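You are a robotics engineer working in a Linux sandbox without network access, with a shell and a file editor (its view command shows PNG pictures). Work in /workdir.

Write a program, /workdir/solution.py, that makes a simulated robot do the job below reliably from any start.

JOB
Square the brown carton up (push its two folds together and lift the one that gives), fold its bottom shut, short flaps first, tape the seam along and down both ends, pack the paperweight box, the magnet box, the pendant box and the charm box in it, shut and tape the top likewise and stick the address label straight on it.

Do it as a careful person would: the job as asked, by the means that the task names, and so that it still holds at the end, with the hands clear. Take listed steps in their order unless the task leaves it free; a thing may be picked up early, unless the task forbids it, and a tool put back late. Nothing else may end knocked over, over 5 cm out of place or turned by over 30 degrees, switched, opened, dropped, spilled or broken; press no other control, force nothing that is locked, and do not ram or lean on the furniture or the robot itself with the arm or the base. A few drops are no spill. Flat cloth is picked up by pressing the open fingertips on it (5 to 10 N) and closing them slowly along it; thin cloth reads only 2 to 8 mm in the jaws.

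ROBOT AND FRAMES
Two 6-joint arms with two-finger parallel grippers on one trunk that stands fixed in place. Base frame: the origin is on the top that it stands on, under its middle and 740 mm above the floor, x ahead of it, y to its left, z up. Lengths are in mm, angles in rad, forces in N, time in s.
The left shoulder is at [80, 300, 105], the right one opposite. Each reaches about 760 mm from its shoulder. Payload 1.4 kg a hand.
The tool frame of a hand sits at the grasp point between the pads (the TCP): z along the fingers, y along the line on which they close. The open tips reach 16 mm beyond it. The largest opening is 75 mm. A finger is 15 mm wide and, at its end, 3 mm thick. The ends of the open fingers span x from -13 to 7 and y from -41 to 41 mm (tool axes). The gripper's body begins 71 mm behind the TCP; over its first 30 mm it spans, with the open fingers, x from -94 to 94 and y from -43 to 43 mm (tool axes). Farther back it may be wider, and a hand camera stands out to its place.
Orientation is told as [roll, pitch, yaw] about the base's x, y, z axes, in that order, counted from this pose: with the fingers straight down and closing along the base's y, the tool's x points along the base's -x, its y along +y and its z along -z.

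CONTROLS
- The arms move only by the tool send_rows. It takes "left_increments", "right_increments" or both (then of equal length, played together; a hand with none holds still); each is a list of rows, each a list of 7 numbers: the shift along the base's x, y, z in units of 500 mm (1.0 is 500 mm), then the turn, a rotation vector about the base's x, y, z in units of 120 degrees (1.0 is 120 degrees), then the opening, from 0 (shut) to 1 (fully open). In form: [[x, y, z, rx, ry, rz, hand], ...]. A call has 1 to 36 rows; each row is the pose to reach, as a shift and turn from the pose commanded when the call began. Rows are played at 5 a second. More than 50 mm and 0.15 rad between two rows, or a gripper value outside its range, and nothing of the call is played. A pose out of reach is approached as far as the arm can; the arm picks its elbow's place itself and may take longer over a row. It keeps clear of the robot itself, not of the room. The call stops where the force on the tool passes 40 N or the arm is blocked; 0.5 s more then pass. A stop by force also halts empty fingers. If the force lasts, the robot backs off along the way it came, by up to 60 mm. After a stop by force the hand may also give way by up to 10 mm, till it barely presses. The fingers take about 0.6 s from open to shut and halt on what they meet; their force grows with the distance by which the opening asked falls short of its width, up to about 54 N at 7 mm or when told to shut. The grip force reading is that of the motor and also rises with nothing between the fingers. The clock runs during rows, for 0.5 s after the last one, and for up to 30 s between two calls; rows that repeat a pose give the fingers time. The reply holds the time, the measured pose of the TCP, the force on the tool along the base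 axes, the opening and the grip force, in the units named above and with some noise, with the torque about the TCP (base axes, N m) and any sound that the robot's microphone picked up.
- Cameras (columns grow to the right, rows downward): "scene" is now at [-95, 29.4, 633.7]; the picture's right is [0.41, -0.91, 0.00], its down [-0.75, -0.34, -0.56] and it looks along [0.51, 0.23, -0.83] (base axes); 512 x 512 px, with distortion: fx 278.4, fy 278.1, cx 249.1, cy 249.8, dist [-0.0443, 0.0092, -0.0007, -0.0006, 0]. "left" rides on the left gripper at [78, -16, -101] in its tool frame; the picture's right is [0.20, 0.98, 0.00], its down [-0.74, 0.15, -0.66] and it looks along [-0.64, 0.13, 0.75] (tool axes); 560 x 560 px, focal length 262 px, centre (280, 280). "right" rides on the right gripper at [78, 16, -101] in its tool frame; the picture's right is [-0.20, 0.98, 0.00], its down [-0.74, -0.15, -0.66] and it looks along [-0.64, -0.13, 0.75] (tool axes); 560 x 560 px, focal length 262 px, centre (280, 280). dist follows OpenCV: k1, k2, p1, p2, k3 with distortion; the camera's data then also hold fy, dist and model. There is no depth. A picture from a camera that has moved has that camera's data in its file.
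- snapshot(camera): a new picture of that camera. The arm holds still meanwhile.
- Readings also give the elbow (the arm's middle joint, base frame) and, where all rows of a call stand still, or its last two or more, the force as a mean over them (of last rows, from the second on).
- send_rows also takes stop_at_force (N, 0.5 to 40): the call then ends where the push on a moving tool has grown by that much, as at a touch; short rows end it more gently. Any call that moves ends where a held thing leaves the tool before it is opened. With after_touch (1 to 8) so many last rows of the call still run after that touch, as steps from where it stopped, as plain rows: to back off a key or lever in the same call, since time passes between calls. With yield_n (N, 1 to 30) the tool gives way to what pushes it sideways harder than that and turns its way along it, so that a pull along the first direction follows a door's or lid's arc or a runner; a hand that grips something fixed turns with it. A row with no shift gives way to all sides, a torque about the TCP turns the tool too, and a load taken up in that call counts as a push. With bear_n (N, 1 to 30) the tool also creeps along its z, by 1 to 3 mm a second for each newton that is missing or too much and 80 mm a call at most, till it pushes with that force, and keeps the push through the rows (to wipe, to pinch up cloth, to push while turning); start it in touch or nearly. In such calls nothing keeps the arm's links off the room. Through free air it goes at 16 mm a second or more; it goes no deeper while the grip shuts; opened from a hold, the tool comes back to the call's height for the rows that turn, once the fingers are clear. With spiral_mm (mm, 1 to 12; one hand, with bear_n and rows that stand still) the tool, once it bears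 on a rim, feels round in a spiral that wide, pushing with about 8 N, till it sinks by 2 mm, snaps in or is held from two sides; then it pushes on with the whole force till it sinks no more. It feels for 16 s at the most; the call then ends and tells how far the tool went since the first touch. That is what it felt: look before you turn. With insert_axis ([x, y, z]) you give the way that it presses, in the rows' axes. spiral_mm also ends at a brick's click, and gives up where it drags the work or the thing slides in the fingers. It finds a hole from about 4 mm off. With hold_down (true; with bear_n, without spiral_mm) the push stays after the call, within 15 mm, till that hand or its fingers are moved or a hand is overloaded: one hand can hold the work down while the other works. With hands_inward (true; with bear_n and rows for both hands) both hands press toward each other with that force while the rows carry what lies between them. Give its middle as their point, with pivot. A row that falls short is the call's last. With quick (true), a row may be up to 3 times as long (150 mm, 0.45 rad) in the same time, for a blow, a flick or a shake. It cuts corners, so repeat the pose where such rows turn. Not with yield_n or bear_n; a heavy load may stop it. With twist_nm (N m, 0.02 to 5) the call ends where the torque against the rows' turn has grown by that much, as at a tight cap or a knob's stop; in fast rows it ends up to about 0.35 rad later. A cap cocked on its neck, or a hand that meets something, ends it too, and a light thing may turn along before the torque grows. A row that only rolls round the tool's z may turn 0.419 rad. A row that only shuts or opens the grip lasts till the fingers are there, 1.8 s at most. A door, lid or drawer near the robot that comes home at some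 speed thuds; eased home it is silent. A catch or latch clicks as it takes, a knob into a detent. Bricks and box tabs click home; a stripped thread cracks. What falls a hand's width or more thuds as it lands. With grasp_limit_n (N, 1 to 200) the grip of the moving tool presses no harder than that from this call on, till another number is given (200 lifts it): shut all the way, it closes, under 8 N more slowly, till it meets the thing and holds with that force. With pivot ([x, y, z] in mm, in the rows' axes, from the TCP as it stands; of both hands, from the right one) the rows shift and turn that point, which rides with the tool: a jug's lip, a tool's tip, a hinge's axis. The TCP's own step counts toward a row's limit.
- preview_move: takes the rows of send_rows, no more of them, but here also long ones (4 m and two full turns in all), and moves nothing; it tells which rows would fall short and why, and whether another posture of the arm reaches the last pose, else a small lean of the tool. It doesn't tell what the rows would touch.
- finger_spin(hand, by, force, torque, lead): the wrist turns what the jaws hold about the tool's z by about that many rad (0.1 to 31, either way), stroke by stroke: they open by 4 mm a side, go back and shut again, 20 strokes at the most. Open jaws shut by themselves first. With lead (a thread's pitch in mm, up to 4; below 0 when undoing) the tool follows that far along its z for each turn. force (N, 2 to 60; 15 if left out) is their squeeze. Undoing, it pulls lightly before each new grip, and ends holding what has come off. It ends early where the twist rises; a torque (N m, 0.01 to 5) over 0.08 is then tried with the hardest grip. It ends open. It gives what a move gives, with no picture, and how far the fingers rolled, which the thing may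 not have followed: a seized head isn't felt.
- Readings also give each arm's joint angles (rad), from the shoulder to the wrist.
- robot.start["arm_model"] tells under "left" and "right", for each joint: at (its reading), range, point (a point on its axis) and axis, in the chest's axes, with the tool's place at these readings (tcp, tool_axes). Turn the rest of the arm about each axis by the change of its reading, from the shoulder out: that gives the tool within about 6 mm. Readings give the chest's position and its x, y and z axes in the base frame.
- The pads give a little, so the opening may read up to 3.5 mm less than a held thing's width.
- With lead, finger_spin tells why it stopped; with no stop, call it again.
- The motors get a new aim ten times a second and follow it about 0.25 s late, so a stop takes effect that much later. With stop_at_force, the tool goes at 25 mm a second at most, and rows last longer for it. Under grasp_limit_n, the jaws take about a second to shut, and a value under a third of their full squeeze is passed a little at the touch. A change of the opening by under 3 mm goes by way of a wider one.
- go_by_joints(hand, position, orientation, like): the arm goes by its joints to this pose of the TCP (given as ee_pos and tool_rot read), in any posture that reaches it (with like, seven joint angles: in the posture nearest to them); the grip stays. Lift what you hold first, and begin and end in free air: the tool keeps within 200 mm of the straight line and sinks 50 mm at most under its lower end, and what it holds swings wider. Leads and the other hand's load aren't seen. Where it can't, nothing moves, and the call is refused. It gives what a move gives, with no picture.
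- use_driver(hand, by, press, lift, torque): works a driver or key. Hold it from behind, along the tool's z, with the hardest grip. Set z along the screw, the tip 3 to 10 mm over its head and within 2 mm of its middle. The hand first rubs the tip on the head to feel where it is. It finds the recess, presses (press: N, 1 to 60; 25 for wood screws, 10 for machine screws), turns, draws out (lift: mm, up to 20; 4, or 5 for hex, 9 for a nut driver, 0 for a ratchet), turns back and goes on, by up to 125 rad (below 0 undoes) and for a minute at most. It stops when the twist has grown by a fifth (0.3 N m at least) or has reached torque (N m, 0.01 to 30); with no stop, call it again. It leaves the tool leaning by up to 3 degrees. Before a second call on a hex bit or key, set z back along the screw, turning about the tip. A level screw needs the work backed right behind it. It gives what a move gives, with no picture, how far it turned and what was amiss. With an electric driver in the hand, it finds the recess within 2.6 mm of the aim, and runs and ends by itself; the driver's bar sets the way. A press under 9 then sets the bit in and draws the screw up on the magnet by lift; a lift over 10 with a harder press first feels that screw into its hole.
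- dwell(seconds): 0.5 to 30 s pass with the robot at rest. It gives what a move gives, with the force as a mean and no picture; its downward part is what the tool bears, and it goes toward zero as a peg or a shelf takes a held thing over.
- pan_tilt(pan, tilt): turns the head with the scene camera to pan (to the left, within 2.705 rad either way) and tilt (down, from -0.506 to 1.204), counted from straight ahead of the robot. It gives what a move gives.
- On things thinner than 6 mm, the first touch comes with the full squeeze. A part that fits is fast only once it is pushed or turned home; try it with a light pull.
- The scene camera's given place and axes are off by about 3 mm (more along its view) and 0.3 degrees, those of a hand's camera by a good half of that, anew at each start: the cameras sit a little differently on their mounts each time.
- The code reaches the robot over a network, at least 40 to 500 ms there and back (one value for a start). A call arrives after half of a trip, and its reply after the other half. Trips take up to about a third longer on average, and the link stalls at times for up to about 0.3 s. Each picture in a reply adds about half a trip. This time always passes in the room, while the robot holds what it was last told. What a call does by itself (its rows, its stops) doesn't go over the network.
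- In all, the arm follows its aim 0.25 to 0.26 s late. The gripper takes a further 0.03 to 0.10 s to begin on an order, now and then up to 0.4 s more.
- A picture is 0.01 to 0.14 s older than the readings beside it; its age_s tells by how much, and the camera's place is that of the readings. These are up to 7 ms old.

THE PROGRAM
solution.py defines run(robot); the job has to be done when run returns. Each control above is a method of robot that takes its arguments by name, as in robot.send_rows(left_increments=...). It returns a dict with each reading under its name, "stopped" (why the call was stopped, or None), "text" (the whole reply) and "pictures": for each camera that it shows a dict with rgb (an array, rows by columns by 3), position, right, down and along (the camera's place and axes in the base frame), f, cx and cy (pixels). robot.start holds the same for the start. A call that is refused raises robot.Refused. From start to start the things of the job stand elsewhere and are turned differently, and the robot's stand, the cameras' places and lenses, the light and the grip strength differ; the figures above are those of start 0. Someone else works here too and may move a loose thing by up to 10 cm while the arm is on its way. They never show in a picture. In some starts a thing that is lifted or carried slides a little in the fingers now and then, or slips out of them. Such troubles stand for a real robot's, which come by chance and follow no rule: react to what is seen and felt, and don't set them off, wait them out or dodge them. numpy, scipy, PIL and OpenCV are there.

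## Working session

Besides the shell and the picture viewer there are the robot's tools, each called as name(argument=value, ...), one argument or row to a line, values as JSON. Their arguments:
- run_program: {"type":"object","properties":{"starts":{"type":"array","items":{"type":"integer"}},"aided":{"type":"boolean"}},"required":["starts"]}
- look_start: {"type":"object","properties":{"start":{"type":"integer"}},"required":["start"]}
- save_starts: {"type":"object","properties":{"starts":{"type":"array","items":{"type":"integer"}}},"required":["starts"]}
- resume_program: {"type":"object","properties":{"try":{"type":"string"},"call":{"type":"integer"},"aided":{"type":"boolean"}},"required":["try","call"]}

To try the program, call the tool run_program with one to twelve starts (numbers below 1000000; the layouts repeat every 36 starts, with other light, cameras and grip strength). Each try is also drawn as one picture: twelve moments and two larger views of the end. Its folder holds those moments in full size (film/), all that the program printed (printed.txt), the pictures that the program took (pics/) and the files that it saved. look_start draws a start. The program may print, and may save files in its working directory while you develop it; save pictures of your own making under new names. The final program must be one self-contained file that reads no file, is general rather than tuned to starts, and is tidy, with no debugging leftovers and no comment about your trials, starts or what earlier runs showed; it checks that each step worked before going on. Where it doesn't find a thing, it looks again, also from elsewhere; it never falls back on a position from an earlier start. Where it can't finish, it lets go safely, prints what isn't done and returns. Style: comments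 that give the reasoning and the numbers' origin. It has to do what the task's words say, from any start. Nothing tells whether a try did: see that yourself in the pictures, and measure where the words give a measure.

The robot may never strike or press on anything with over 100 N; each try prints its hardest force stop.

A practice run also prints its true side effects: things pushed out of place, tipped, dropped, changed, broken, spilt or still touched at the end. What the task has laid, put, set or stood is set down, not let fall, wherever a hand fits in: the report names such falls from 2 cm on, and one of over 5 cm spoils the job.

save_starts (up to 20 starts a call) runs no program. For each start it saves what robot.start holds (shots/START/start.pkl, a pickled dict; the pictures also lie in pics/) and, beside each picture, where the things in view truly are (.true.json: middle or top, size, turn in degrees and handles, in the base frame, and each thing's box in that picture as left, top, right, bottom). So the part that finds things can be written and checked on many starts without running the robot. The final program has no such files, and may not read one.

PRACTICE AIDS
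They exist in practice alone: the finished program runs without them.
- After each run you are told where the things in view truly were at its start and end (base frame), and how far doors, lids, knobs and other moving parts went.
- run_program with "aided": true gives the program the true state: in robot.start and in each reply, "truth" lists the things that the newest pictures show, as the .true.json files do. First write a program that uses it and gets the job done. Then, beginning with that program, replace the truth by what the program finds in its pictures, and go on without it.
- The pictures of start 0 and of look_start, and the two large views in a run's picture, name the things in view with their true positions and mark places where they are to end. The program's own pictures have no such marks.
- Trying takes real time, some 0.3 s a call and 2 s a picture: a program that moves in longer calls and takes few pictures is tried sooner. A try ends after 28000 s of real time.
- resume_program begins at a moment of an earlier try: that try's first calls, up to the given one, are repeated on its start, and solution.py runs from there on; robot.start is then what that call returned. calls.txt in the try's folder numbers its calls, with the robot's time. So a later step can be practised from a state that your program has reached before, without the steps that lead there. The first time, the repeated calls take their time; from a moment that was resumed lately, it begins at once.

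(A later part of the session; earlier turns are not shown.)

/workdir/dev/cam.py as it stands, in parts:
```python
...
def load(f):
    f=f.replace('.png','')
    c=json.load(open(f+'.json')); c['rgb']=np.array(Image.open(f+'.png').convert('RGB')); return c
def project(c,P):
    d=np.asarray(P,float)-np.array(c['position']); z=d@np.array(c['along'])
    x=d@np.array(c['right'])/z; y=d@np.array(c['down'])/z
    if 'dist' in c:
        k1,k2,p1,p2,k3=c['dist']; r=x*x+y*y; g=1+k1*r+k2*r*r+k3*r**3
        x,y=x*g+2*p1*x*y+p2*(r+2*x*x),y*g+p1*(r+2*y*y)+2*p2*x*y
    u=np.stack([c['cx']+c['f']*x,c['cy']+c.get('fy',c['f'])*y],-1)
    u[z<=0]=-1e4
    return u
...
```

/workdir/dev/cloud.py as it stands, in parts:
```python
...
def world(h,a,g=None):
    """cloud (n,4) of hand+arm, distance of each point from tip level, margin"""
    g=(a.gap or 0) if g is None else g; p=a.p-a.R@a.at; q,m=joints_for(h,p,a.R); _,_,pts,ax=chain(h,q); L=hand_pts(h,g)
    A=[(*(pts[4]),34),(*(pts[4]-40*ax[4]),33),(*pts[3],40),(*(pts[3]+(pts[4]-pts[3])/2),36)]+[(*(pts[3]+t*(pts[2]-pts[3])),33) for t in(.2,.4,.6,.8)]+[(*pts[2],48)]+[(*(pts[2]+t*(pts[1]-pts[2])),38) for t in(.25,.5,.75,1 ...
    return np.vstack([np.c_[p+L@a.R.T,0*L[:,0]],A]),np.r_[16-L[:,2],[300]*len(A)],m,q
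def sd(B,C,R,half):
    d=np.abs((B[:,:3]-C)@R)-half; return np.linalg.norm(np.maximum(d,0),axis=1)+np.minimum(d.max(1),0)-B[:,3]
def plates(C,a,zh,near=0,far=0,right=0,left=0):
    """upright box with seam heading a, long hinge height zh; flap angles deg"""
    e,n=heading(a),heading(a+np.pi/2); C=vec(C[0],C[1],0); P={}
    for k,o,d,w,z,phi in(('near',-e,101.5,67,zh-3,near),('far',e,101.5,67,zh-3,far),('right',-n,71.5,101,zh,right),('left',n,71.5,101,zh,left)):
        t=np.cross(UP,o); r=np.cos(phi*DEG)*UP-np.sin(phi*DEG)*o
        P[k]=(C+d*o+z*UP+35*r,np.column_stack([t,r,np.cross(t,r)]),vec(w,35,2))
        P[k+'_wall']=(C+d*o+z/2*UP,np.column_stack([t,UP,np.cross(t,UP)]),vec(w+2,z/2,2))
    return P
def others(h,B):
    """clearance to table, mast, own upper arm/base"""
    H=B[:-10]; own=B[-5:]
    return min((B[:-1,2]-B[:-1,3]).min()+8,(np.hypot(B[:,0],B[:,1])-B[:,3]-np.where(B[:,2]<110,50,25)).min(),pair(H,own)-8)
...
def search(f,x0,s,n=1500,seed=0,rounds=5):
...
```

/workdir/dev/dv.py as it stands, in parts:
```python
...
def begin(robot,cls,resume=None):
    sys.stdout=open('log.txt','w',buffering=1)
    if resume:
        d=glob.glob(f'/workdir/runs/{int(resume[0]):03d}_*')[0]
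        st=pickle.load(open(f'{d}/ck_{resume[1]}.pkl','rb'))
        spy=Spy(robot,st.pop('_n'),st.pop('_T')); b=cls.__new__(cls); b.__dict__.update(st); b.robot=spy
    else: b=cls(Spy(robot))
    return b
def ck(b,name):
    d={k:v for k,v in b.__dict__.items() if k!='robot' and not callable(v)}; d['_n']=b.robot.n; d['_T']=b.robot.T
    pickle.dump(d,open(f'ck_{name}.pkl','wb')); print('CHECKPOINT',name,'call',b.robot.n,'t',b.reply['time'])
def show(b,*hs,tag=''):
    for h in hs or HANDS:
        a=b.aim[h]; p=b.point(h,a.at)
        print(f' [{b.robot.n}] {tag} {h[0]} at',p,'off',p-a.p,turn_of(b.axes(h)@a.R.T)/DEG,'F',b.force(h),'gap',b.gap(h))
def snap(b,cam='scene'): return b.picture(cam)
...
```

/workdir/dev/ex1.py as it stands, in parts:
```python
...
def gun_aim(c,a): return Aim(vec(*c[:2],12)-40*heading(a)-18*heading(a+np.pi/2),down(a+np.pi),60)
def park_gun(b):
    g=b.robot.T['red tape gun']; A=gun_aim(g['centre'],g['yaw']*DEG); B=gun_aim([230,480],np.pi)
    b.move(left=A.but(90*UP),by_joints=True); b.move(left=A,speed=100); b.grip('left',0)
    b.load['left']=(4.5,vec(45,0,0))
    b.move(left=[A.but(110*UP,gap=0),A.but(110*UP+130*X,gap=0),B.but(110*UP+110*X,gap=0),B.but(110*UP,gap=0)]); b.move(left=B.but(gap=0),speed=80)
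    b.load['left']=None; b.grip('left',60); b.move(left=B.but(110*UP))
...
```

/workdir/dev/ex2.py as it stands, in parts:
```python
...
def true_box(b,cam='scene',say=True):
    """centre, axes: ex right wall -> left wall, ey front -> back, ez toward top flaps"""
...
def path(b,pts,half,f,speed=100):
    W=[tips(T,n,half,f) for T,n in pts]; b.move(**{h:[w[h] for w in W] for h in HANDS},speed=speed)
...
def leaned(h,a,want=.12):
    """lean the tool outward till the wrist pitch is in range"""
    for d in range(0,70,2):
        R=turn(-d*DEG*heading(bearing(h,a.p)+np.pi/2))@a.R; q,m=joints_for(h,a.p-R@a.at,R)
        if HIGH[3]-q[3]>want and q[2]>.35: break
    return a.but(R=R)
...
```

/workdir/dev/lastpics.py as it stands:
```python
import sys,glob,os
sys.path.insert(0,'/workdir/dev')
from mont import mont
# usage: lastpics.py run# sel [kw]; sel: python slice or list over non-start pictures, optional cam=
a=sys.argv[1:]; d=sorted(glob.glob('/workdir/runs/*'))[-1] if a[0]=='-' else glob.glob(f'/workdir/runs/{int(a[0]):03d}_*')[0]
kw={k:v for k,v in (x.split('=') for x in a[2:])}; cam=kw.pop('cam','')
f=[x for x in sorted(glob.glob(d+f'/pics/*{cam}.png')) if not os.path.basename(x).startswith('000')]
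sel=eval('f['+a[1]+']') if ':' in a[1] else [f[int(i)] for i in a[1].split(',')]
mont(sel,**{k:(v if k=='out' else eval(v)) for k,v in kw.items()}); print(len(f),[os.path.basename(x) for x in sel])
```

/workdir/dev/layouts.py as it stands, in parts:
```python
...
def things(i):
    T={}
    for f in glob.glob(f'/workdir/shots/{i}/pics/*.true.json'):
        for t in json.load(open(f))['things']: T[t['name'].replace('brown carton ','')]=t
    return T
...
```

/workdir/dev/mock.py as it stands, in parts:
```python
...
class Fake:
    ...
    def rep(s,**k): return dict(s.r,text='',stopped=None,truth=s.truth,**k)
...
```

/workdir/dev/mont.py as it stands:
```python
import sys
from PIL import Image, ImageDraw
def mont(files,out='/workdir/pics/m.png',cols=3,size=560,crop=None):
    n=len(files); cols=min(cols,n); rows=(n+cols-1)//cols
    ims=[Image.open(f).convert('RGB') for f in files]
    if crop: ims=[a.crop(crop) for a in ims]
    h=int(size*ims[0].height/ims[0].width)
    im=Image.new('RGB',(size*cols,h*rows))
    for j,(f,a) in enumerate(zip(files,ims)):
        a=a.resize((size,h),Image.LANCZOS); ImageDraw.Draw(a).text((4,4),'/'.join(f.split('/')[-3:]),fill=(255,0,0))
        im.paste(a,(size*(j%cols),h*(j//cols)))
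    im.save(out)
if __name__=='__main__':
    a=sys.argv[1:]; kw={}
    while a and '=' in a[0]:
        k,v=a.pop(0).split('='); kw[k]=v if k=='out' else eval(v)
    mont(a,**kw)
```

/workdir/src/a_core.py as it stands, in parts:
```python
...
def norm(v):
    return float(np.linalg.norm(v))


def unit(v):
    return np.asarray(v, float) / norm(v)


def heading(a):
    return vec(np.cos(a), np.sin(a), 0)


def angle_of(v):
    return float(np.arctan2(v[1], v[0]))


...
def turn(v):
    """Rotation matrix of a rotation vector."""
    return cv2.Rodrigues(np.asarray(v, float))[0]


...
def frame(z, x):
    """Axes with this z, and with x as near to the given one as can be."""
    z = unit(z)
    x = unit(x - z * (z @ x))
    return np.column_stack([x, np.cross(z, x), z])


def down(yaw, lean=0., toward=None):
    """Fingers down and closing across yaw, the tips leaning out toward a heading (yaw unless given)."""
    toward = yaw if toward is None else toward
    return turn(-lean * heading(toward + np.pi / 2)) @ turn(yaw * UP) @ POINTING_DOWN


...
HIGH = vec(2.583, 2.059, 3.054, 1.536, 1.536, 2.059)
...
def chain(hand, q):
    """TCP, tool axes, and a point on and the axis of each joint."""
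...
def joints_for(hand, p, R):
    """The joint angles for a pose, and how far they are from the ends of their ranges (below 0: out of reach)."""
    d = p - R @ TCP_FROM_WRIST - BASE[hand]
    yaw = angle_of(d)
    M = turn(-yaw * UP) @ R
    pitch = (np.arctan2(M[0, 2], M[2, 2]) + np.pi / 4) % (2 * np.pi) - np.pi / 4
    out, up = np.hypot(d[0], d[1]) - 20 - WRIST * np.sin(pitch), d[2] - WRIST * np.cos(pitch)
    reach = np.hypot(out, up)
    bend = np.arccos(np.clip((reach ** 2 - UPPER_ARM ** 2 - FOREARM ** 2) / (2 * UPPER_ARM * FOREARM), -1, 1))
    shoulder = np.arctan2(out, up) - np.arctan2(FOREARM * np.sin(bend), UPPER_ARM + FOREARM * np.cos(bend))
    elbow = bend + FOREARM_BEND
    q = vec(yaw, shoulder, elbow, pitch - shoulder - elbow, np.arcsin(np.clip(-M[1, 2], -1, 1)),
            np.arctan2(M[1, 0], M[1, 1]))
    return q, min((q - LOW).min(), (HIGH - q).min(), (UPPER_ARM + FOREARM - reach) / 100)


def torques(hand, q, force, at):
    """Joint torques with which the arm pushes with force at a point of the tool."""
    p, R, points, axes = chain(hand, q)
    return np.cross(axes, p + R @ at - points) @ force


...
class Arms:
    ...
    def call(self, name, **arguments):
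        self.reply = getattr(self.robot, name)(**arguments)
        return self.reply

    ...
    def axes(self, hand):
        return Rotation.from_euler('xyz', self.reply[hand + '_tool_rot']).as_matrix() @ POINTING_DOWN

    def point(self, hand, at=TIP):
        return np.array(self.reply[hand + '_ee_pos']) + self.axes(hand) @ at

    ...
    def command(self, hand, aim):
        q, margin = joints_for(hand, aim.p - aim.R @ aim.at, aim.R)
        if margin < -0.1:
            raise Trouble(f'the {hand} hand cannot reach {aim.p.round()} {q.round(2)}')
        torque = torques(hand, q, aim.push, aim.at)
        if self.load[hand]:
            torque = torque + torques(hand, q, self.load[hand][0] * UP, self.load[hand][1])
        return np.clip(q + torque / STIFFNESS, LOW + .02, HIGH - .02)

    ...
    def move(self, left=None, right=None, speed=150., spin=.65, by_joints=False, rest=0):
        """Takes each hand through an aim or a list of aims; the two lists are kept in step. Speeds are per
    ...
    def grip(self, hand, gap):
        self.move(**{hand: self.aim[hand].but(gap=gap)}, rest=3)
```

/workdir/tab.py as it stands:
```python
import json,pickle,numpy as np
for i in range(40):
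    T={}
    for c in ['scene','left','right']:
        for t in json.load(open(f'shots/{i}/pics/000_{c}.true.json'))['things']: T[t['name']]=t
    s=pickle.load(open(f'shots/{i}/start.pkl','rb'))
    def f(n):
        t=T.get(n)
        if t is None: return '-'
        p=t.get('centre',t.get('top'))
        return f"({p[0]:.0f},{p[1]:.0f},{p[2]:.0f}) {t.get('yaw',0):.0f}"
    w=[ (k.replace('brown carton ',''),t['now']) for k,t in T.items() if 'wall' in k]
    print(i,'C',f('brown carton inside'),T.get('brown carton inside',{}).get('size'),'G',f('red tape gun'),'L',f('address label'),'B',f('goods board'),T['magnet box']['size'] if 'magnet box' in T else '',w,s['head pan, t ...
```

View /workdir/pics/m.png

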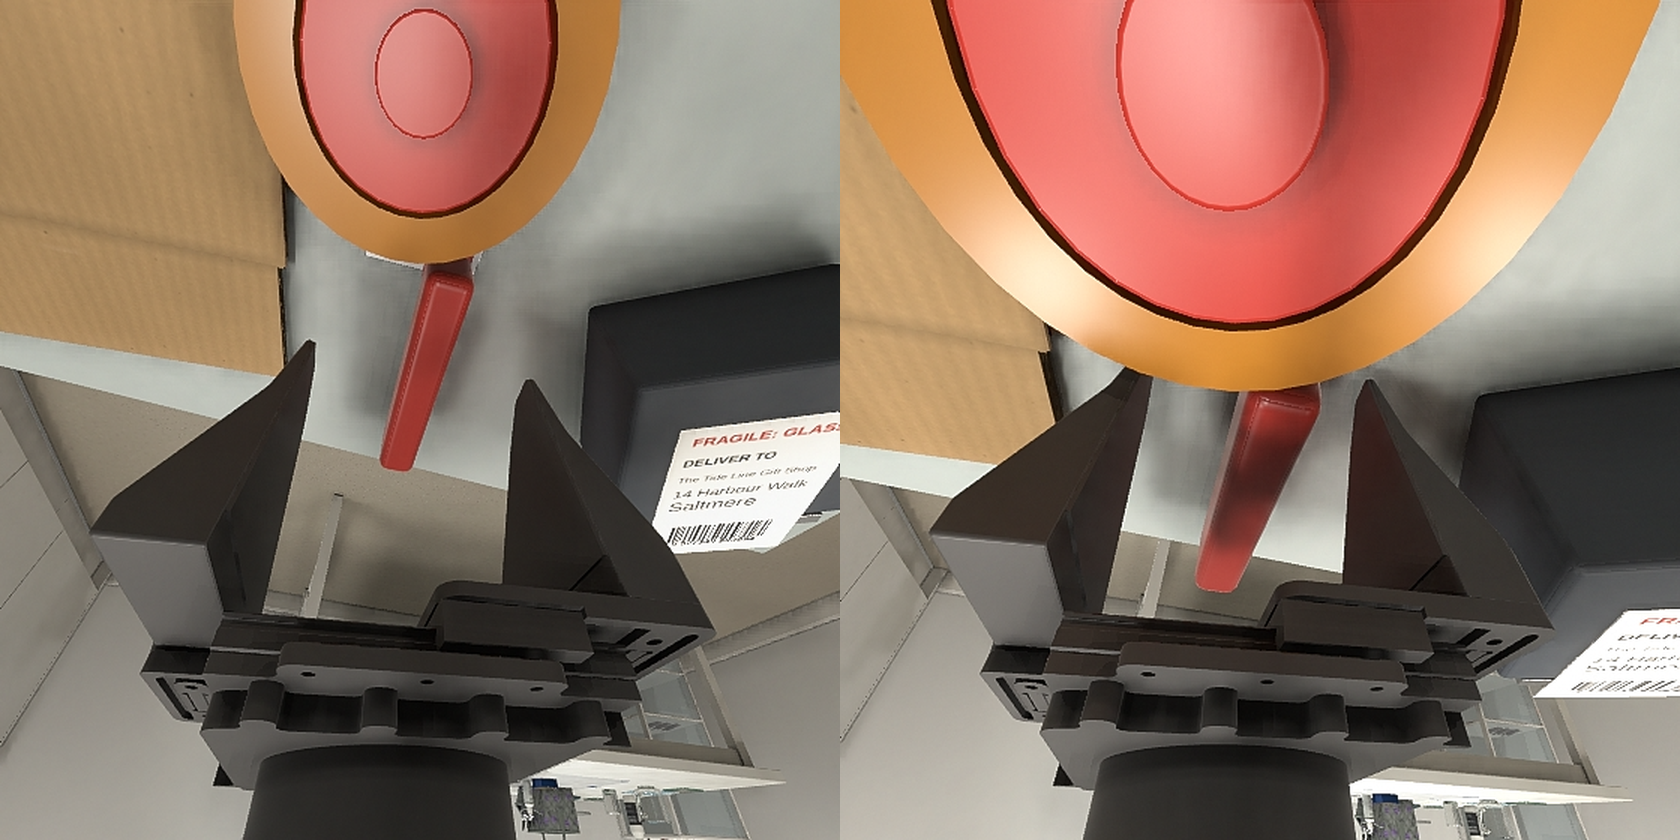

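```bash
cd /workdir && python3 - <<'E'
import sys; sys.path.insert(0,'dev')
from cam import *
import glob
res=[]
for f in glob.glob('shots/*/pics/*.true.json')+glob.glob('runs/*/pics/*.true.json'):
    T=json.load(open(f))['things']; g=[t for t in T if t['name']=='red tape gun']
    if not g: continue
    g=g[0]; a=np.radians(g['yaw']); ex=np.array([np.cos(a),np.sin(a),0]); ey=np.array([-np.sin(a),np.cos(a),0])
    c=json.load(open(f.replace('.true',''))); P=np.array(g['centre'])+120*ex-35*ey
    u=project(c,P[None])[0]; n=560 if c['f']<270 else 512
    if 30<u[0]<n-30 and 30<u[1]<n-30: res.append((np.linalg.norm(P-c['position']),f,g,u))
res.sort(key=lambda r:r[0]); ims=[]
for d,f,g,u in res[:6]:
    print(round(d),f,u.round()); im=Image.open(f.replace('.true.json','.png')); r=int(26000/d)
    ims.append(im.crop((u[0]-r,u[1]-r,u[0]+r,u[1]+r)).resize((450,450),Image.LANCZOS))
m=Image.new('RGB',(1350,900))
for i,im in enumerate(ims): m.paste(im,(450*(i%3),450*(i//3)))
m.save('pics/m.png')
E
```

```text
640 shots/16/pics/000_scene.true.json [196. 292.]
641 shots/10/pics/000_scene.true.json [200. 334.]
643 shots/3/pics/000_scene.true.json [173. 288.]
644 shots/39/pics/000_scene.true.json [176. 302.]
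647 shots/32/pics/000_scene.true.json [194. 326.]
647 shots/22/pics/000_scene.true.json [187. 378.]
```

View /workdir/pics/m.png

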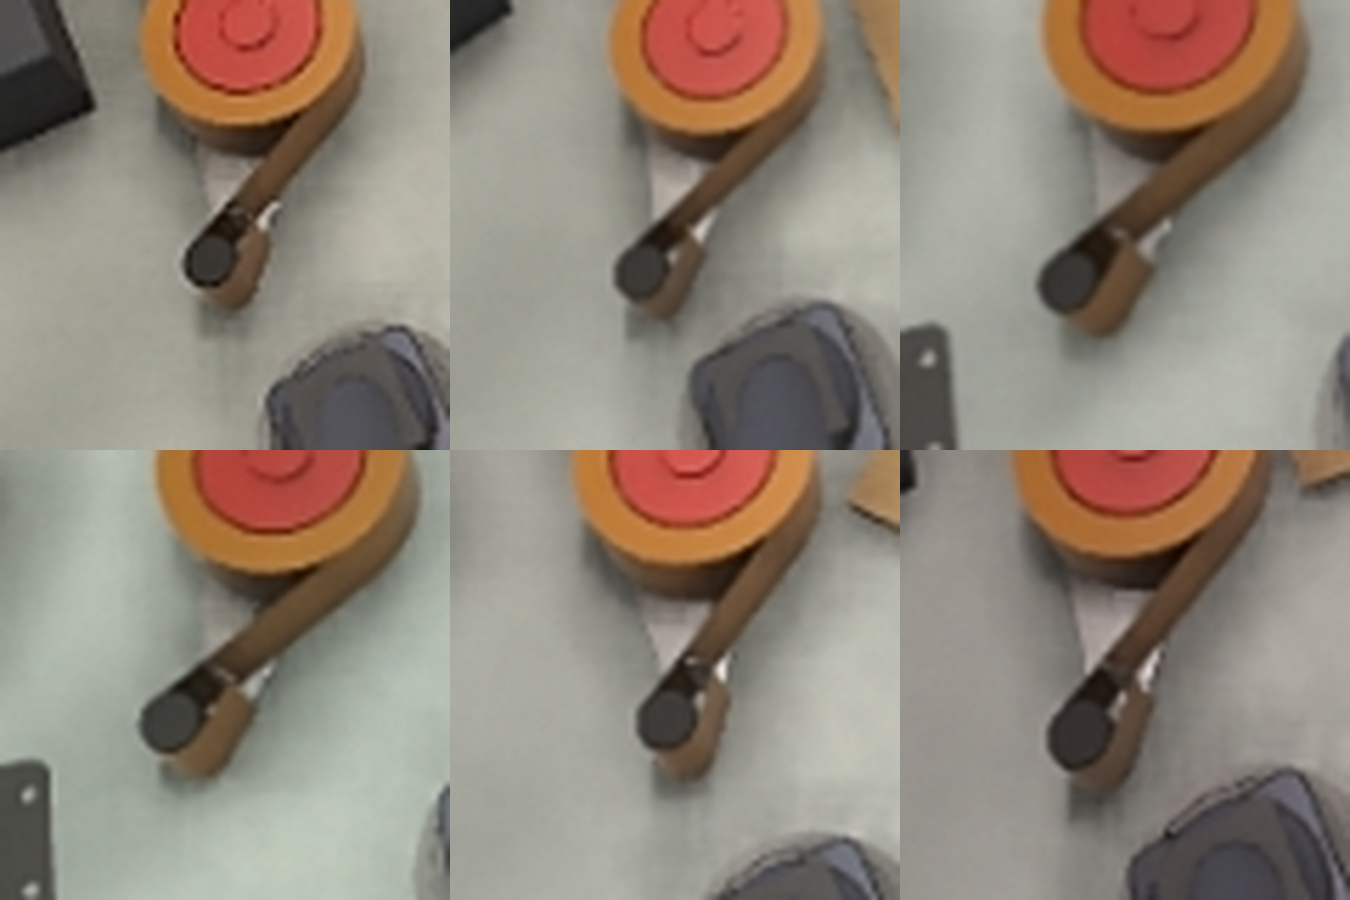

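```bash
cd /workdir/dev && cat > f6.py <<'E'
from cloud import *
import sys
def hold_pose(C,a,zh,x):
    yaw,lean,tow,sx,sy,sz=x
    return Aim(vec(*C,zh)+sx*heading(a)+sy*heading(a+np.pi/2)+sz*UP,down(a+yaw*DEG,lean*DEG,a+tow*DEG),0)
def ev(h,C,a,zh,side,x,say=False):
    A=hold_pose(C,a,zh,x); B,dist,m,q=world(h,A); l=(B[:,:3]-vec(*C,zh-1))@np.column_stack([heading(a),heading(a+np.pi/2),UP])
    c={}
    for s in(-1,1):
        r=101.5-s*l[:,0]; hand=B[:,3]==0
        # best point: deep enough, far from the flap's free edge and its sides
        sc=np.minimum.reduce([70-np.hypot(r,l[:,2])-2,67-abs(l[:,1]),(-l[:,2]+r*.1)*1.3]); c[f'on{s}']=sc[hand].max()
    P=plates(C,a,zh,90,90,**{side:36,('left' if side=='right' else 'right'):-12})
    c.update({k:sd(B,*v).min() for k,v in P.items() if k not in('near','far')})
    c['other']=others(h,B); c['m']=m*70
    if say: print('   ',{k:round(v) for k,v in c.items() if v<25},'q',np.round(q,2).tolist())
    v=np.array(list(c.values())); return v.min()+.03*np.minimum(v,25).mean()
if __name__=='__main__':
  h,side=sys.argv[1:3]
  for a in eval(sys.argv[3]):
    res=[]
    for seed,x0 in enumerate(eval(sys.argv[4])):
        f=lambda x:min(ev(h,(300,-100),a*DEG,zh,side,x) for zh in(172,105))
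        x,v=search(f,x0,[12,6,15,6,10,5],n=1500,seed=seed); print(h,a,side,round(v,1),x); ev(h,(300,-100),a*DEG,172,side,x,True)
E
export OMP_NUM_THREADS=1; (python3 f6.py left right "(5,15)" "([196,46,-43,49,10,-5],[181,32,-10,44,15,-20],[9,44,233,-58,-10,-5])") > /tmp/l.txt 2>&1 & (python3 f6.py right left "(5,15)" "([353,42,113,-56,10,-10],[140,38,-20,55,-20,-5],[0,50,100,-45,30,-20])") > /tmp/r.txt 2>&1; wait; cat /tmp/l.txt /tmp/r.txt
```

```text
left 5 right 11.3 [185.1  42.5 -13.4  61.   10.  -21.2]
    {'near_wall': 18, 'right': 11, 'left': 11, 'left_wall': 11, 'm': 11} q [-1.2, 0.4, 1.51, 0.81, -0.63, 1.9]
left 5 right 11.1 [184.3  36.5 -15.   53.9  11.5 -20.6]
    {'on-1': 24, 'on1': 23, 'near_wall': 16, 'right': 11, 'left': 11, 'left_wall': 11, 'm': 12} q [-1.19, 0.4, 1.43, 0.93, -0.53, 1.89]
left 5 right 9.0 [  1.8  41.4 228.4 -62.3 -17.5  -3. ]
    {'on-1': 15, 'on1': 15, 'right': 8, 'left': 8, 'left_wall': 13, 'm': 16} q [-0.84, 0.63, 1.02, 1.31, 0.7, -1.03]
left 15 right 11.3 [183.1  31.7 -22.3  56.8   7.6 -23.2]
    {'on-1': 14, 'on1': 24, 'right': 11, 'left': 11, 'left_wall': 11, 'm': 23} q [-1.17, 0.47, 1.29, 1.08, -0.47, 1.73]
left 15 right 11.2 [184.3  36.5 -15.   53.9  11.5 -20.6]
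    {'on-1': 24, 'on1': 23, 'near_wall': 16, 'right': 11, 'left': 11, 'left_wall': 11} q [-1.21, 0.5, 1.29, 1.1, -0.59, 1.67]
left 15 right 9.7 [ -1.2  39.6 211.2 -74.2  -4.6 -14.8]
    {'on1': 13, 'near_wall': 20, 'right': 9, 'left': 9, 'left_wall': 10, 'm': 10} q [-0.86, 0.68, 0.99, 1.4, 0.69, -1.13]
right 5 left 8.8 [351.6  41.6 102.5 -51.9  42.7 -10.9]
    {'on-1': 19, 'on1': 8, 'right': 8, 'right_wall': 17, 'left': 8, 'left_wall': 24, 'm': 25} q [0.44, 0.04, 1.8, 1.18, -0.72, 0.54]
right 5 left 3.0 [148.9  36.6 -29.7  44.1 -20.4 -10.1]
    {'on-1': 12, 'on1': 14, 'near_wall': 14, 'left': 2, 'left_wall': 3, 'm': 24} q [1.0, 0.04, 1.82, 1.18, 0.63, -1.71]
right 5 left 7.7 [ -8.3  46.2  99.9 -49.3  48.9  -4.2]
    {'on-1': 14, 'on1': 7, 'right': 7, 'right_wall': 20, 'left': 7, 'left_wall': 18} q [0.42, 0.02, 1.84, 1.11, -0.79, 0.55]
right 15 left 8.7 [359.6  34.3 108.4 -57.9  25.1 -29.4]
    {'on-1': 25, 'on1': 12, 'right': 8, 'right_wall': 15, 'left': 8, 'm': 10} q [0.46, 0.16, 1.68, 1.39, -0.59, 0.18]
right 15 left 1.5 [140.6  44.2 -16.8  50.1 -24.3  -2. ]
    {'on1': 14, 'near_wall': 8, 'left': 1, 'left_wall': 3, 'm': 12} q [0.99, -0.2, 2.11, 0.76, 0.64, -1.88]
right 15 left 7.7 [ -8.2  46.2 100.1 -51.9  48.8  -3.8]
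    {'on-1': 13, 'on1': 7, 'right': 7, 'right_wall': 20, 'left': 7, 'left_wall': 18, 'm': 16} q [0.42, 0.12, 1.73, 1.31, -0.81, 0.3]
```

```bash
cd /workdir && cat > dev/ex3.py <<'E'
from ex2 import *
def upright(b,say=True):
    C,R=true_box(b,say=say); e=R[:,0]*np.sign(R[0,0]); a=angle_of(e); return vec(C[0],C[1],C[2]+50),a
def long_aim(h,C,a,phi,f=0,off=0,rho=50,along=0):
    e,n=heading(a),heading(a+np.pi/2); s=1 if h=='left' else -1; p=phi*DEG
    out=s*np.cos(p)*n+np.sin(p)*UP; P=C+s*71.5*n+rho*(-s*np.sin(p)*n+np.cos(p)*UP)+(3+off)*out+along*e
    inw=np.interp(phi,(0,90),(55,45))*DEG; fw=np.interp(phi,(0,90),(35,25) if h=='right' else (0,0))*DEG
    z=unit(-UP-s*n*np.tan(inw)+e*np.tan(fw)); return leaned(h,Aim(P,frame(z,-e),0,-f*out))
def longs2(b):
    C,a=upright(b); e,n=heading(a),heading(a+np.pi/2)
    H=Aim(C+54*e+11*n-20*UP,down(a+184*DEG,36.5*DEG,a-15*DEG),0,-3*UP)
    L=lambda *x,**k:long_aim('right',C,a,*x,**k)
    b.move(left=b.aim['left'].but(40*UP+40*Y),right=b.aim['right'].but(-20*Y))
    b.move(left=H.but(125*UP,push=0*X),right=L(0,0,25),by_joints=True); b.move(left=H,speed=80); rep(b); show(b)
    b.move(right=[L(0),L(20,1.5),L(38,2)],speed=70); rep(b)
    b.move(left=[H.but(40*UP+10*n,push=0*X),H.but(130*UP+10*n,push=0*X)],right=[L(45,2),L(60,2.5)],speed=100); rep(b)
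    b.move(right=[L(75,3),L(92,4)],speed=70); rep(b)
    M=lambda *x,**k:long_aim('left',C,a,*x,**k)
    b.move(left=M(0,0,35).but(50*UP),by_joints=True); b.move(left=M(0,0,25)); rep(b)
    b.move(left=[M(0),M(20,1.5),M(45,2),M(70,3),M(92,4)],speed=70); rep(b); show(b)
    b.move(left=[M(80),M(50,0,10),M(40,0,50)],right=[L(80),L(50,0,10),L(40,0,50)]); rep(b)
def holder(C,a,f=10,along=70): return Aim(C+along*heading(a)+2*UP,down(a+25*DEG,20*DEG),60,-f*UP)
def take_gun(b):
    g=b.robot.T['red tape gun']; A=gun_aim(g['centre'],g['yaw']*DEG)
    b.move(left=A.but(140*UP),by_joints=True,speed=200); snap(b); g=b.robot.T['red tape gun']; A=gun_aim(g['centre'],g['yaw']*DEG)
    b.move(left=A.but(60*UP)); b.move(left=A,speed=100); b.grip('left',0); show(b,'left')
    b.load['left']=(4.5,vec(45,0,0)); b.move(left=A.but(130*UP,gap=0))
ROLLER=vec(181,32,-2)
def gun_at(P,a,beta,f=0*X):
    s=heading(a); return Aim(P,frame(heading(a-np.pi/2),-(np.cos(beta*DEG)*s+np.sin(beta*DEG)*UP)),0,f,ROLLER)
def true_roller(b):
    g=b.robot.fresh.get('red tape gun'); print('   gun',g and {k:v for k,v in g.items() if k not in('name','box','size')}, [k for k in b.robot.fresh if 'tape' in k])
E
cat > solution.py <<'E'
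import sys; sys.path.insert(0,'/workdir/dev')
from ex3 import *
@guard
def run(robot):
    b=begin(robot,Arms,(35,'yawed'))
    longs2(b); ck(b,'tent')
    C,a=upright(b); H=holder(C,a)
    b.move(right=H.but(80*UP,push=0*X),by_joints=True); b.move(right=H,speed=70); rep(b); show(b); ck(b,'held')
E
python3 dev/mock.py "upright=(293,-107,122,0)"
```

```text
MOCK in move
    part = {h: [self.between(h, self.aim[h], last[h], ends[h], (k + 1) / count, by_joints)
                ~~~~~~~~~~~~^^^^^^^^^^^^^^^^^^^^^^^^^^^^^^^^^^^^^^^^^^^^^^^^^^^^^^^^^^^^^^
  File "/workdir/src/a_core.py", line 176, in between
    return self.command(hand, Aim(p0 + t * (end.p - p0), R, None, start.push + t * (end.push - start.push), end.at))
           ~~~~~~~~~~~~^^^^^^^^^^^^^^^^^^^^^^^^^^^^^^^^^^^^^^^^^^^^^^^^^^^^^^^^^^^^^^^^^^^^^^^^^^^^^^^^^^^^^^^^^^^^^
  File "/workdir/src/a_core.py", line 165, in command
    raise Trouble(f'the {hand} hand cannot reach {aim.p.round()} {q.round(2)}')
dv.Trouble: the left hand cannot reach [246.  12. 297.] [-1.3  0.2  0.9  1.7 -0.8 -1.2]
```

```bash
cd /workdir && python3 - <<'E'
s=open('src/a_core.py').read()
s=s.replace('''def torques(hand, q, force, at):''','''def reach(hand, aim):
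    """joints_for an aim. High up or far out, the wrist can't bend enough for the fingers to point down: they then
    lean outward about the aim's point, till the wrist has 0.1 rad to spare."""
    R = aim.R
    for _ in range(30):
        q, margin = joints_for(hand, aim.p - R @ aim.at, R)
        over = q[3] - (HIGH[3] - .1)
        if over < .001:
            break
        R = turn(-min(.4 * over, .06) * heading(q[0] + np.pi / 2)) @ R
    return q, margin


def torques(hand, q, force, at):''')
s=s.replace('''        q, margin = joints_for(hand, aim.p - aim.R @ aim.at, aim.R)
        if margin < -0.1''','''        q, margin = reach(hand, aim)
        if margin < -0.1''')
s=s.replace('''    reach = np.hypot(out, up)
    bend = np.arccos(np.clip((reach ** 2''','''    span = np.hypot(out, up)
    bend = np.arccos(np.clip((span ** 2''').replace("FOREARM - reach) / 100","FOREARM - span) / 100")
open('src/a_core.py','w').write(s)
E
python3 dev/mock.py "upright=(293,-107,122,0)"
```

```text
MOCK ok [121]  r at [ 348.7 -115.7  148.6] off [-14.3  -8.7 -25.4] [-3.8  6.1  0. ] F [-1.1  0.7 -2. ] gap 60.0
CHECKPOINT held call 121 t 187.20000000000002
```

resume_program(
  try="035_start13",
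  call=109,
  aided=true,
)

```text
start 13: the program ran to its end; ended at 190 s after 22 calls; force stops 0; side effects: order carton left bottom is still touched; order carton back bottom is still touched; picture: runs/038_start13/film.png
truly, at the start (base frame, mm): brown carton middle [247.0, -187.0, 2.0], turned 98.0 degrees; paperweight box middle [182.0, -502.0, 28.0], turned -129.0 degrees; brown carton inside top [292.0, -181.0, 74.0], turned 98.0 degrees; magnet box middle [115.0, -576.0, 28.0], turned -137.0 degrees; pendant box middle [257.0, -568.0, 28.0], turned -134.0 degrees; charm box middle [190.0, -643.0, 28.0], turned -126.0 degrees; address label middle [277.0, 312.0, 75.0], turned 121.0 degrees; brown carton left bottom flap middle [333.0, -205.0, 8.0], turned to 0.0 degrees (shut 90.0, open 0.0); label feeder middle [254.0, 299.0, 38.0], turned 121.0 degrees; brown carton front bottom flap middle [333.0, -175.0, 2.0], turned to 0.0 degrees (shut 90.0, open 0.0); brown carton left wall middle [252.0, -217.0, 8.0], turned to 2.0 degrees (shut 90.0, open 0.0); brown carton left top flap middle [170.0, -229.0, 8.0], turned to 0.0 degrees (shut 90.0, open 0.0); brown carton front top flap middle [162.0, -199.0, 2.0], turned to 0.0 degrees (shut 90.0, open 0.0); red tape gun middle [208.0, 115.0, 29.0], turned -175.0 degrees; brown carton back bottom flap middle [313.0, -37.0, 11.0], turned to 0.0 degrees (shut 90.0, open 0.0); brown carton back wall middle [228.0, -49.0, 11.0], turned to 178.0 degrees (shut 90.0, open 0.0)
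truly, at the end (base frame, mm): brown carton middle [305.0, 9.0, 122.0], turned 179.0 degrees; paperweight box middle [182.0, -502.0, 28.0], turned -129.0 degrees; brown carton inside top [304.0, -62.0, 166.0], turned 179.0 degrees; magnet box middle [115.0, -576.0, 28.0], turned -137.0 degrees; pendant box middle [257.0, -568.0, 28.0], turned -134.0 degrees; charm box middle [190.0, -643.0, 28.0], turned -126.0 degrees; address label middle [277.0, 312.0, 75.0], turned 121.0 degrees; brown carton left bottom flap middle [371.0, -63.0, 156.0], turned to 110.3 degrees (shut 90.0, open 0.0); brown carton front bottom flap middle [305.0, 9.0, 208.0], turned to 0.4 degrees (shut 90.0, open 0.0); brown carton left wall middle [404.0, -64.0, 121.0], turned to 88.8 degrees (shut 90.0, open 0.0); brown carton back bottom flap middle [300.0, -132.0, 208.0], turned to 2.8 degrees (shut 90.0, open 0.0); brown carton right bottom flap middle [233.0, -62.0, 184.0], turned to 64.6 degrees (shut 90.0, open 0.0); brown carton back wall middle [300.0, -134.0, 121.0], turned to 91.2 degrees (shut 90.0, open 0.0); brown carton left top flap middle [404.0, -64.0, 39.0], turned to 1.0 degrees (shut 90.0, open 0.0); brown carton right wall middle [201.0, -61.0, 122.0], turned to 88.8 degrees (shut 90.0, open 0.0); brown carton back top flap middle [300.0, -133.0, 35.0], turned to 1.3 degrees (shut 90.0, open 0.0)
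truly, parts that move: brown carton left bottom flap turns from 90 (shut) to 0 (open) degrees: 0 at the start, 0 to 110.3 on the way, 110.3 at the end; brown carton front bottom flap turns from 90 (shut) to 0 (open) degrees: 0 at the start, -2.7 to 6.8 on the way, 0.4 at the end; brown carton left wall turns from 90 (shut) to 0 (open) degrees: 2 at the start, 2 to 89.9 on the way, 88.8 at the end; brown carton left top flap turns from 90 (shut) to 0 (open) degrees: 0 at the start, 0 to 1 on the way, 1 at the end; brown carton front top flap turns from 90 (shut) to 0 (open) degrees: 0 at the start, -1.8 to 4.6 on the way, -0.6 at the end; brown carton back bottom flap turns from 90 (shut) to 0 (open) degrees: 0 at the start, -0.5 to 19 on the way, 2.8 at the end; brown carton back wall turns from 90 (shut) to 0 (open) degrees: 178 at the start, 90.1 to 178 on the way, 91.2 at the end; brown carton right bottom flap turns from 90 (shut) to 0 (open) degrees: 61.7 at the start, 61.6 to 111.8 on the way, 64.6 at the end
```

```bash
cd /workdir && dev/log; python3 dev/lastpics.py - 1:9 size=350 cols=4 "crop=(130,110,390,370)"
```

```text
/workdir/runs/038_start13 21:54
   BOX [ 293. -107.  122.] ex [100.   1.   0.] ez [   0.    0. -100.] th 87 lb=65 rb=62
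   BOX [ 300. -109.  121.] ex [100.   2.   0.] ez [   0.    0. -100.] th 87 bt=2 lb=91 rb=107
    tips in box [ 43. -10. -44.] [ -7. 100. -99.] F [-1.5 -1.9 10. ] [ 0.5 -2.3  1.2]
 [114]  l at [342.8 -98.9 165.6] off [-4.1 -3.5 13.9] [-1.7  0.1 -0.4] F [-1.5 -1.9 10. ] gap 0.1
 [114]  r at [ 295.1 -209.   220.3] off [ 1.  -2.5 -1.4] [-0.6  0.  -0.4] F [ 0.5 -2.3  1.2] gap 0.1
   BOX [304. -96. 121.] ex [100.   7.   0.] ez [   0.   -0. -100.] th 87 bb=19 lb=91 rb=112
    tips in box [ 41.  -3. -43.] [ -8.  59. -98.] F [-0.8 -1.8 10.2] [ 1.3 -5.9  5.7]
   BOX [299. -64. 122.] ex [100.   3.  -0.] ez [  -0.    0. -100.] th 89 bb=6 lb=65 rb=72
    tips in box [  46.   22. -163.] [-10.  73. -77.] F [ 1.  -3.6  3.1] [ 0.4 -1.2  1.3]
   BOX [299. -58. 122.] ex [100.   3.  -0.] ez [  -0.    0. -100.] th 89 bb=6 lb=65 rb=72
    tips in box [  46.   28. -163.] [-13.  77. -40.] F [-0.5  0.3  0.4] [ 0.5 -0.9  1.2]
   BOX [299. -59. 122.] ex [100.   3.   0.] ez [   0.   -0. -100.] th 89 bb=6 lb=65 rb=72
    tips in box [  -2.  -49. -109.] [-13.  77. -40.] F [ 3.3 -0.1  4.6] [ 0.1 -1.2  0.9]
   BOX [301. -65. 121.] ex [100.  -3.  -0.] ez [  -0.   -0. -100.] th 90 bb=6 bt=3 fb=7 lb=65 rb=65
    tips in box [  0.  11. -77.] [ -9.  75. -36.] F [-3.9  7.9 10.5] [-0.3 -3.4  2.1]
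 [125]  l at [301.2 -76.1 198.8] off [ 8.4  9.5 25.9] [-1.6 -3.8  1.5] F [-3.9  7.9 10.5] gap 0.1
 [125]  r at [ 290.6 -140.2  157.9] off [ -2.6 -11.8 -15.1] [-4.   2.2 -1.4] F [-0.3 -3.4  2.1] gap 0.1
   BOX [299. -66. 122.] ex [100.  -5.   0.] ez [   0.   -0. -100.] th 90 bb=6 lb=65 rb=65
    tips in box [  -9.  -37. -115.] [  -0.  121. -119.] F [ 1.3 -2.5  0.7] [-1.7  2.3 -2.2]
CHECKPOINT tent call 127 t 184.4
   BOX [299. -66. 122.] ex [100.  -5.   0.] ez [   0.   -0. -100.] th 90 bb=6 lb=65 rb=65
   BOX [302. -62. 122.] ex [100.  -1.  -0.] ez [  -0.    0. -100.] th 89 bb=3 lb=110 rb=65
    tips in box [ -11.  -34. -116.] [ 59.  11. -36.] F [ 0.2 -0.5 -0.1] [3.9 2.7 7.8]
 [131]  l at [292.3 -28.8 237.4] off [ 0.2 -1.7 -6.6] [0.9 0.8 0.2] F [ 0.2 -0.5 -0.1] gap 0.1
 [131]  r at [361.6 -74.8 157. ] off [ -7.5  -5.4 -16.7] [-2.7  3.4  0.3] F [3.9 2.7 7.8] gap 60.0
CHECKPOINT held call 131 t 189.8
11 ['140_scene.png', '145_scene.png', '147_scene.png', '149_scene.png', '151_scene.png', '154_scene.png', '156_scene.png', '158_scene.png']
```

View /workdir/pics/m.png

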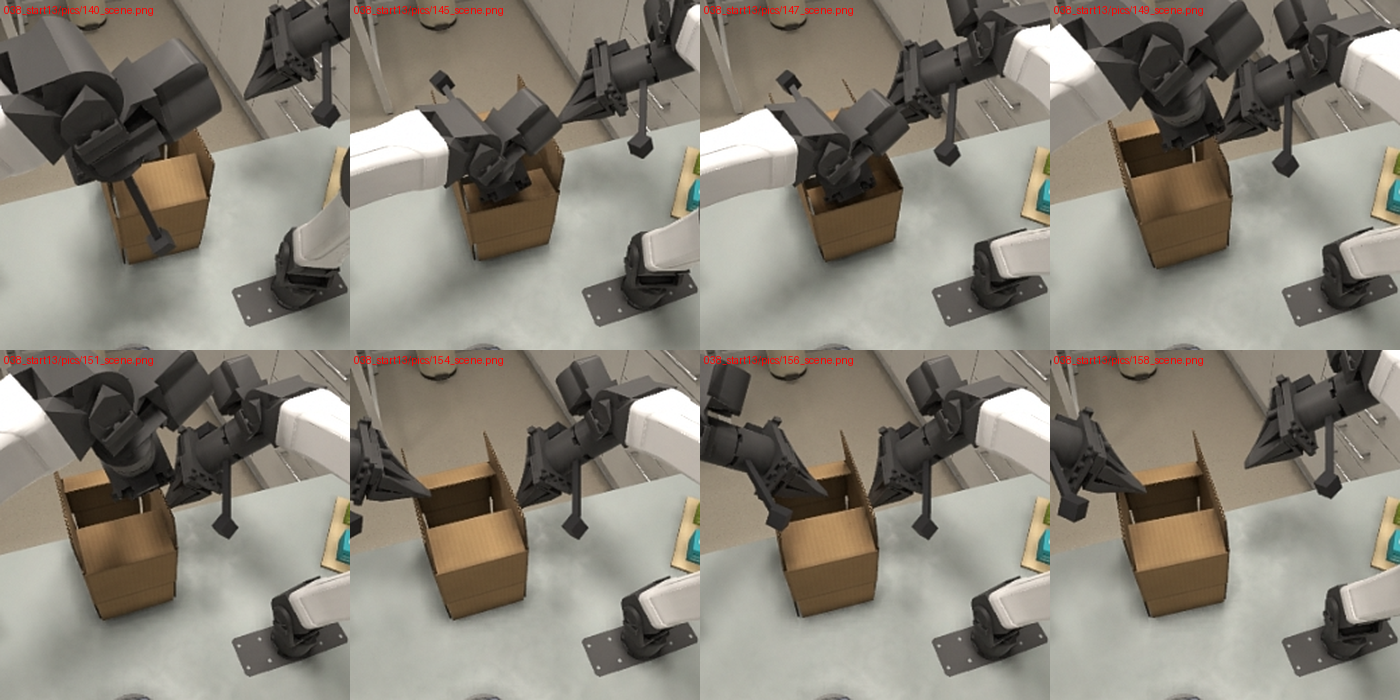

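```bash
cd /workdir
cat > dev/calrun.py <<'E'
from cloud import *
CAM={'left':vec(78,-16,-101),'right':vec(78,16,-101)}; LOOK={'left':vec(-.64,.13,.75),'right':vec(-.64,-.13,.75)}
def ok(h,q,zmin=105):
    p,R,_,_=chain(h,q); B=world(h,Aim(p,R,40,at=0*X))[0]
    return (B[:-3,2]-B[:-3,3]).min()>zmin and others(h,B)>45 and (B[:,1]*(1 if h=='left' else -1)).min()>-330
def poses(h,target,q0,n,seed):
    r=np.random.default_rng(seed); out=[]; last=q0
    for it in range(400000):
        q=r.uniform(LOW+.12,HIGH-.12); q[0]=r.uniform(-1.4,.3)*(1 if h=='left' else -1); q[1]=r.uniform(-.4,1.1); q[2]=r.uniform(.5,2.3)
        p,R,_,_=chain(h,q); c=p+R@CAM[h]; d=target-c
        if not 170<norm(d)<430 or unit(d)@R@unit(LOOK[h]+vec(.25,0,.2))<.9 or p[2]>330: continue
        if not ok(h,q): continue
        out.append(q)
        if len(out)>=n: break
    seq=[]
    while out:
        out.sort(key=lambda q:np.abs(q-last).max())
        for i,q in enumerate(out):
            if all(ok(h,last+t*(q-last),90) for t in(.2,.4,.6,.8)): break
        else: break
        last=out.pop(i); seq.append(last)
    return seq
def collect(b,n=30):
    D=[]; b.move(**PARK,by_joints=True); b.call('pan_tilt',pan=0.,tilt=1.0); pic=snap(b); T=b.robot.fresh
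    target=np.mean([t['centre'] for k,t in T.items() if k.endswith(' box')],0); print('target',target)
    for h in HANDS:
        q0=b.sent[h].copy(); S=poses(h,target,q0,n,1)
        for q in S:
            p,R,_,_=chain(h,q); b.move(**{h:Aim(p,R,75,at=0*X)},by_joints=True,speed=240,spin=.74,rest=1); rep=dict(b.reply); pic=snap(b,h)
            D.append(dict(h=h,reply={k:v for k,v in rep.items() if k not in('pictures','truth')},cam={k:v for k,v in pic.items() if k!='rgb'},truth=b.robot.fresh,n=b.robot.n))
        b.move(**{h:Aim(b.point(h)*vec(1,1,0)+300*UP,b.axes(h))},by_joints=True) if 0 else 0
        for q in S[::-1]+[None]:
            if all(ok(h,b.sent[h]+t*(q0-b.sent[h]),90) for t in(.2,.4,.6,.8)) or q is None: break
            p,R,_,_=chain(h,q); b.move(**{h:Aim(p,R,75,at=0*X)},by_joints=True,speed=240,spin=.74)
        b.move(**{h:PARK[h]},by_joints=True,speed=240); print(h,len(S))
    pickle.dump(D,open('cal.pkl','wb'))
PARK={'left':Aim([230,470,200],down(.8,.6)),'right':Aim([230,-470,200],down(-.8,.6))}
E
cat > solution.py <<'E'
import sys; sys.path.insert(0,'/workdir/dev')
from calrun import *
@guard
def run(robot):
    b=begin(robot,Arms); collect(b)
E
cd dev && time python3 -c "
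from calrun import *
for h in HANDS:
    S=poses(h,vec(240,-80,28),reach(h,PARK[h])[0],30,1); print(len(S)); print(np.round(np.percentile(S,[0,25,50,75,100],axis=0),1))
"; cd ..; python3 tab.py | head -14 | cut -c1-200
```

```text
30
[[-1.3 -0.4  0.9  0.6 -0.4 -1.7]
 [-0.8 -0.2  1.6  1.   0.2 -0.8]
 [-0.6 -0.1  1.8  1.1  0.6 -0.4]
 [-0.4  0.2  2.   1.3  1.   0.3]
 [ 0.1  0.5  2.3  1.4  1.4  1.9]]
29
[[-0.3 -0.4  1.4  1.  -1.  -1.8]
 [ 0.2 -0.3  1.7  1.2 -0.6 -0.6]
 [ 0.3 -0.2  1.9  1.3 -0.5  0.6]
 [ 0.7 -0.1  2.1  1.3 -0.3  1.3]
 [ 1.3  0.3  2.2  1.4  0.2  1.8]]
0 C (254,231,74) 99 [188.0, 128.0] G (175,523,29) 176 L (318,682,75) 81 B (248,-72,4) -163 [54.0, 54.0, 40.0] [('left wall', 2.0), ('back wall', 178.0)] [0.424, 0.972] [0.2, 0.1, 105.2] [-95.   29.4 6
1 C (307,225,74) 119 [188.0, 128.0] G (254,518,29) -178 L (277,712,75) 128 B (277,-170,4) -107 [54.0, 54.0, 40.0] [('left wall', 2.0), ('back wall', 178.0)] [0.38, 1.15] [-0.1, -0.1, 105.2] [-104.7   
2 C (346,175,74) 94 [188.0, 128.0] G (224,468,29) -176 L (319,660,75) 121 B (302,-94,4) 102 [54.0, 54.0, 40.0] [('back wall', 178.0), ('left wall', 2.0)] [0.398, 1.105] [0.1, 0.1, 104.9] [-102.1   24.
3 C (233,-157,74) -169 [188.0, 128.0] G (227,92,29) -177 L (239,286,75) 65 B (267,-506,4) -174 [54.0, 54.0, 40.0] [('back wall', 178.0)] [-0.236, 1.145] [0.0, -0.3, 105.1] [-101.8  -13.9  622.3]
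4 C (272,210,74) 90 [188.0, 128.0] G (192,535,29) 180 L (258,675,75) 90 B (210,-145,4) -91 [54.0, 54.0, 40.0] [('back wall', 178.0), ('left wall', 2.0)] [0.387, 1.072] [-0.1, -0.2, 105.0] [-99.8  24.6
5 C (269,225,74) 92 [188.0, 128.0] G (175,533,29) -179 L (282,682,75) 85 B (284,-1,4) 2 [54.0, 54.0, 40.0] [('back wall', 178.0), ('left wall', 2.0)] [0.443, 1.073] [0.1, -0.3, 104.9] [-101.4   27.9  
6 C (268,227,74) 97 [188.0, 128.0] G (174,530,29) -173 L (247,696,75) 72 B (262,-33,4) -23 [54.0, 54.0, 40.0] [('left wall', 2.0), ('back wall', 178.0)] [0.489, 0.904] [0.2, -0.2, 104.9] [-93.6  35.4 
7 C (297,210,74) 92 [188.0, 128.0] G (187,518,29) 175 L (243,685,75) 84 B (233,-108,4) 65 [54.0, 54.0, 40.0] [('back wall', 178.0), ('left wall', 2.0)] [0.433, 1.159] [0.1, 0.0, 105.1] [-106.5   24.8 
8 C (293,163,74) 99 [188.0, 128.0] G (200,472,29) 176 L (308,623,75) 89 B (251,-95,4) 74 [54.0, 54.0, 40.0] [('back wall', 178.0), ('left wall', 2.0)] [0.342, 1.052] [-0.1, 0.0, 105.0] [-97.4  22.2 62
9 C (279,205,74) 91 [188.0, 128.0] G (180,514,29) -178 L (266,705,75) 108 B (212,-32,4) 96 [54.0, 54.0, 40.0] [('back wall', 178.0), ('left wall', 2.0)] [0.473, 1.023] [0.1, -0.0, 104.8] [-99.2  31.1 
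10 C (319,-189,74) 176 [188.0, 128.0] G (219,-23,29) 174 L (331,150,75) 105 B - [54.0, 54.0, 40.0] [('left wall', 2.0), ('back wall', 178.0)] [-0.445, 0.942] [-0.1, -0.1, 105.0] [-94.  -31.5 635.9]
11 C (244,206,74) 77 [188.0, 128.0] G (130,521,29) -178 L (237,704,75) 82 B (190,-58,4) 79 [54.0, 54.0, 40.0] [('back wall', 178.0), ('left wall', 2.0)] [0.557, 1.045] [0.1, 0.1, 105.0] [-103.3   35.3
12 C (272,210,74) 90 [188.0, 128.0] G (192,535,29) 180 L (258,675,75) 90 B (253,-38,4) 79 [54.0, 54.0, 40.0] [('back wall', 178.0), ('left wall', 2.0)] [0.518, 1.101] [0.1, -0.0, 105.0] [-105.3   31.3
13 C (292,-181,74) 98 [188.0, 128.0] G (208,115,29) -175 L (277,312,75) 121 B - [54.0, 54.0, 40.0] [('left wall', 2.0), ('back wall', 178.0)] [-0.262, 0.883] [0.0, 0.0, 104.9] [-86.2 -19.8 640.3]
real	0m6.216s
user	0m3.293s
sys	0m0.114s
Exception ignored on flushing sys.stdout:
BrokenPipeError: [Errno 32] Broken pipe
```

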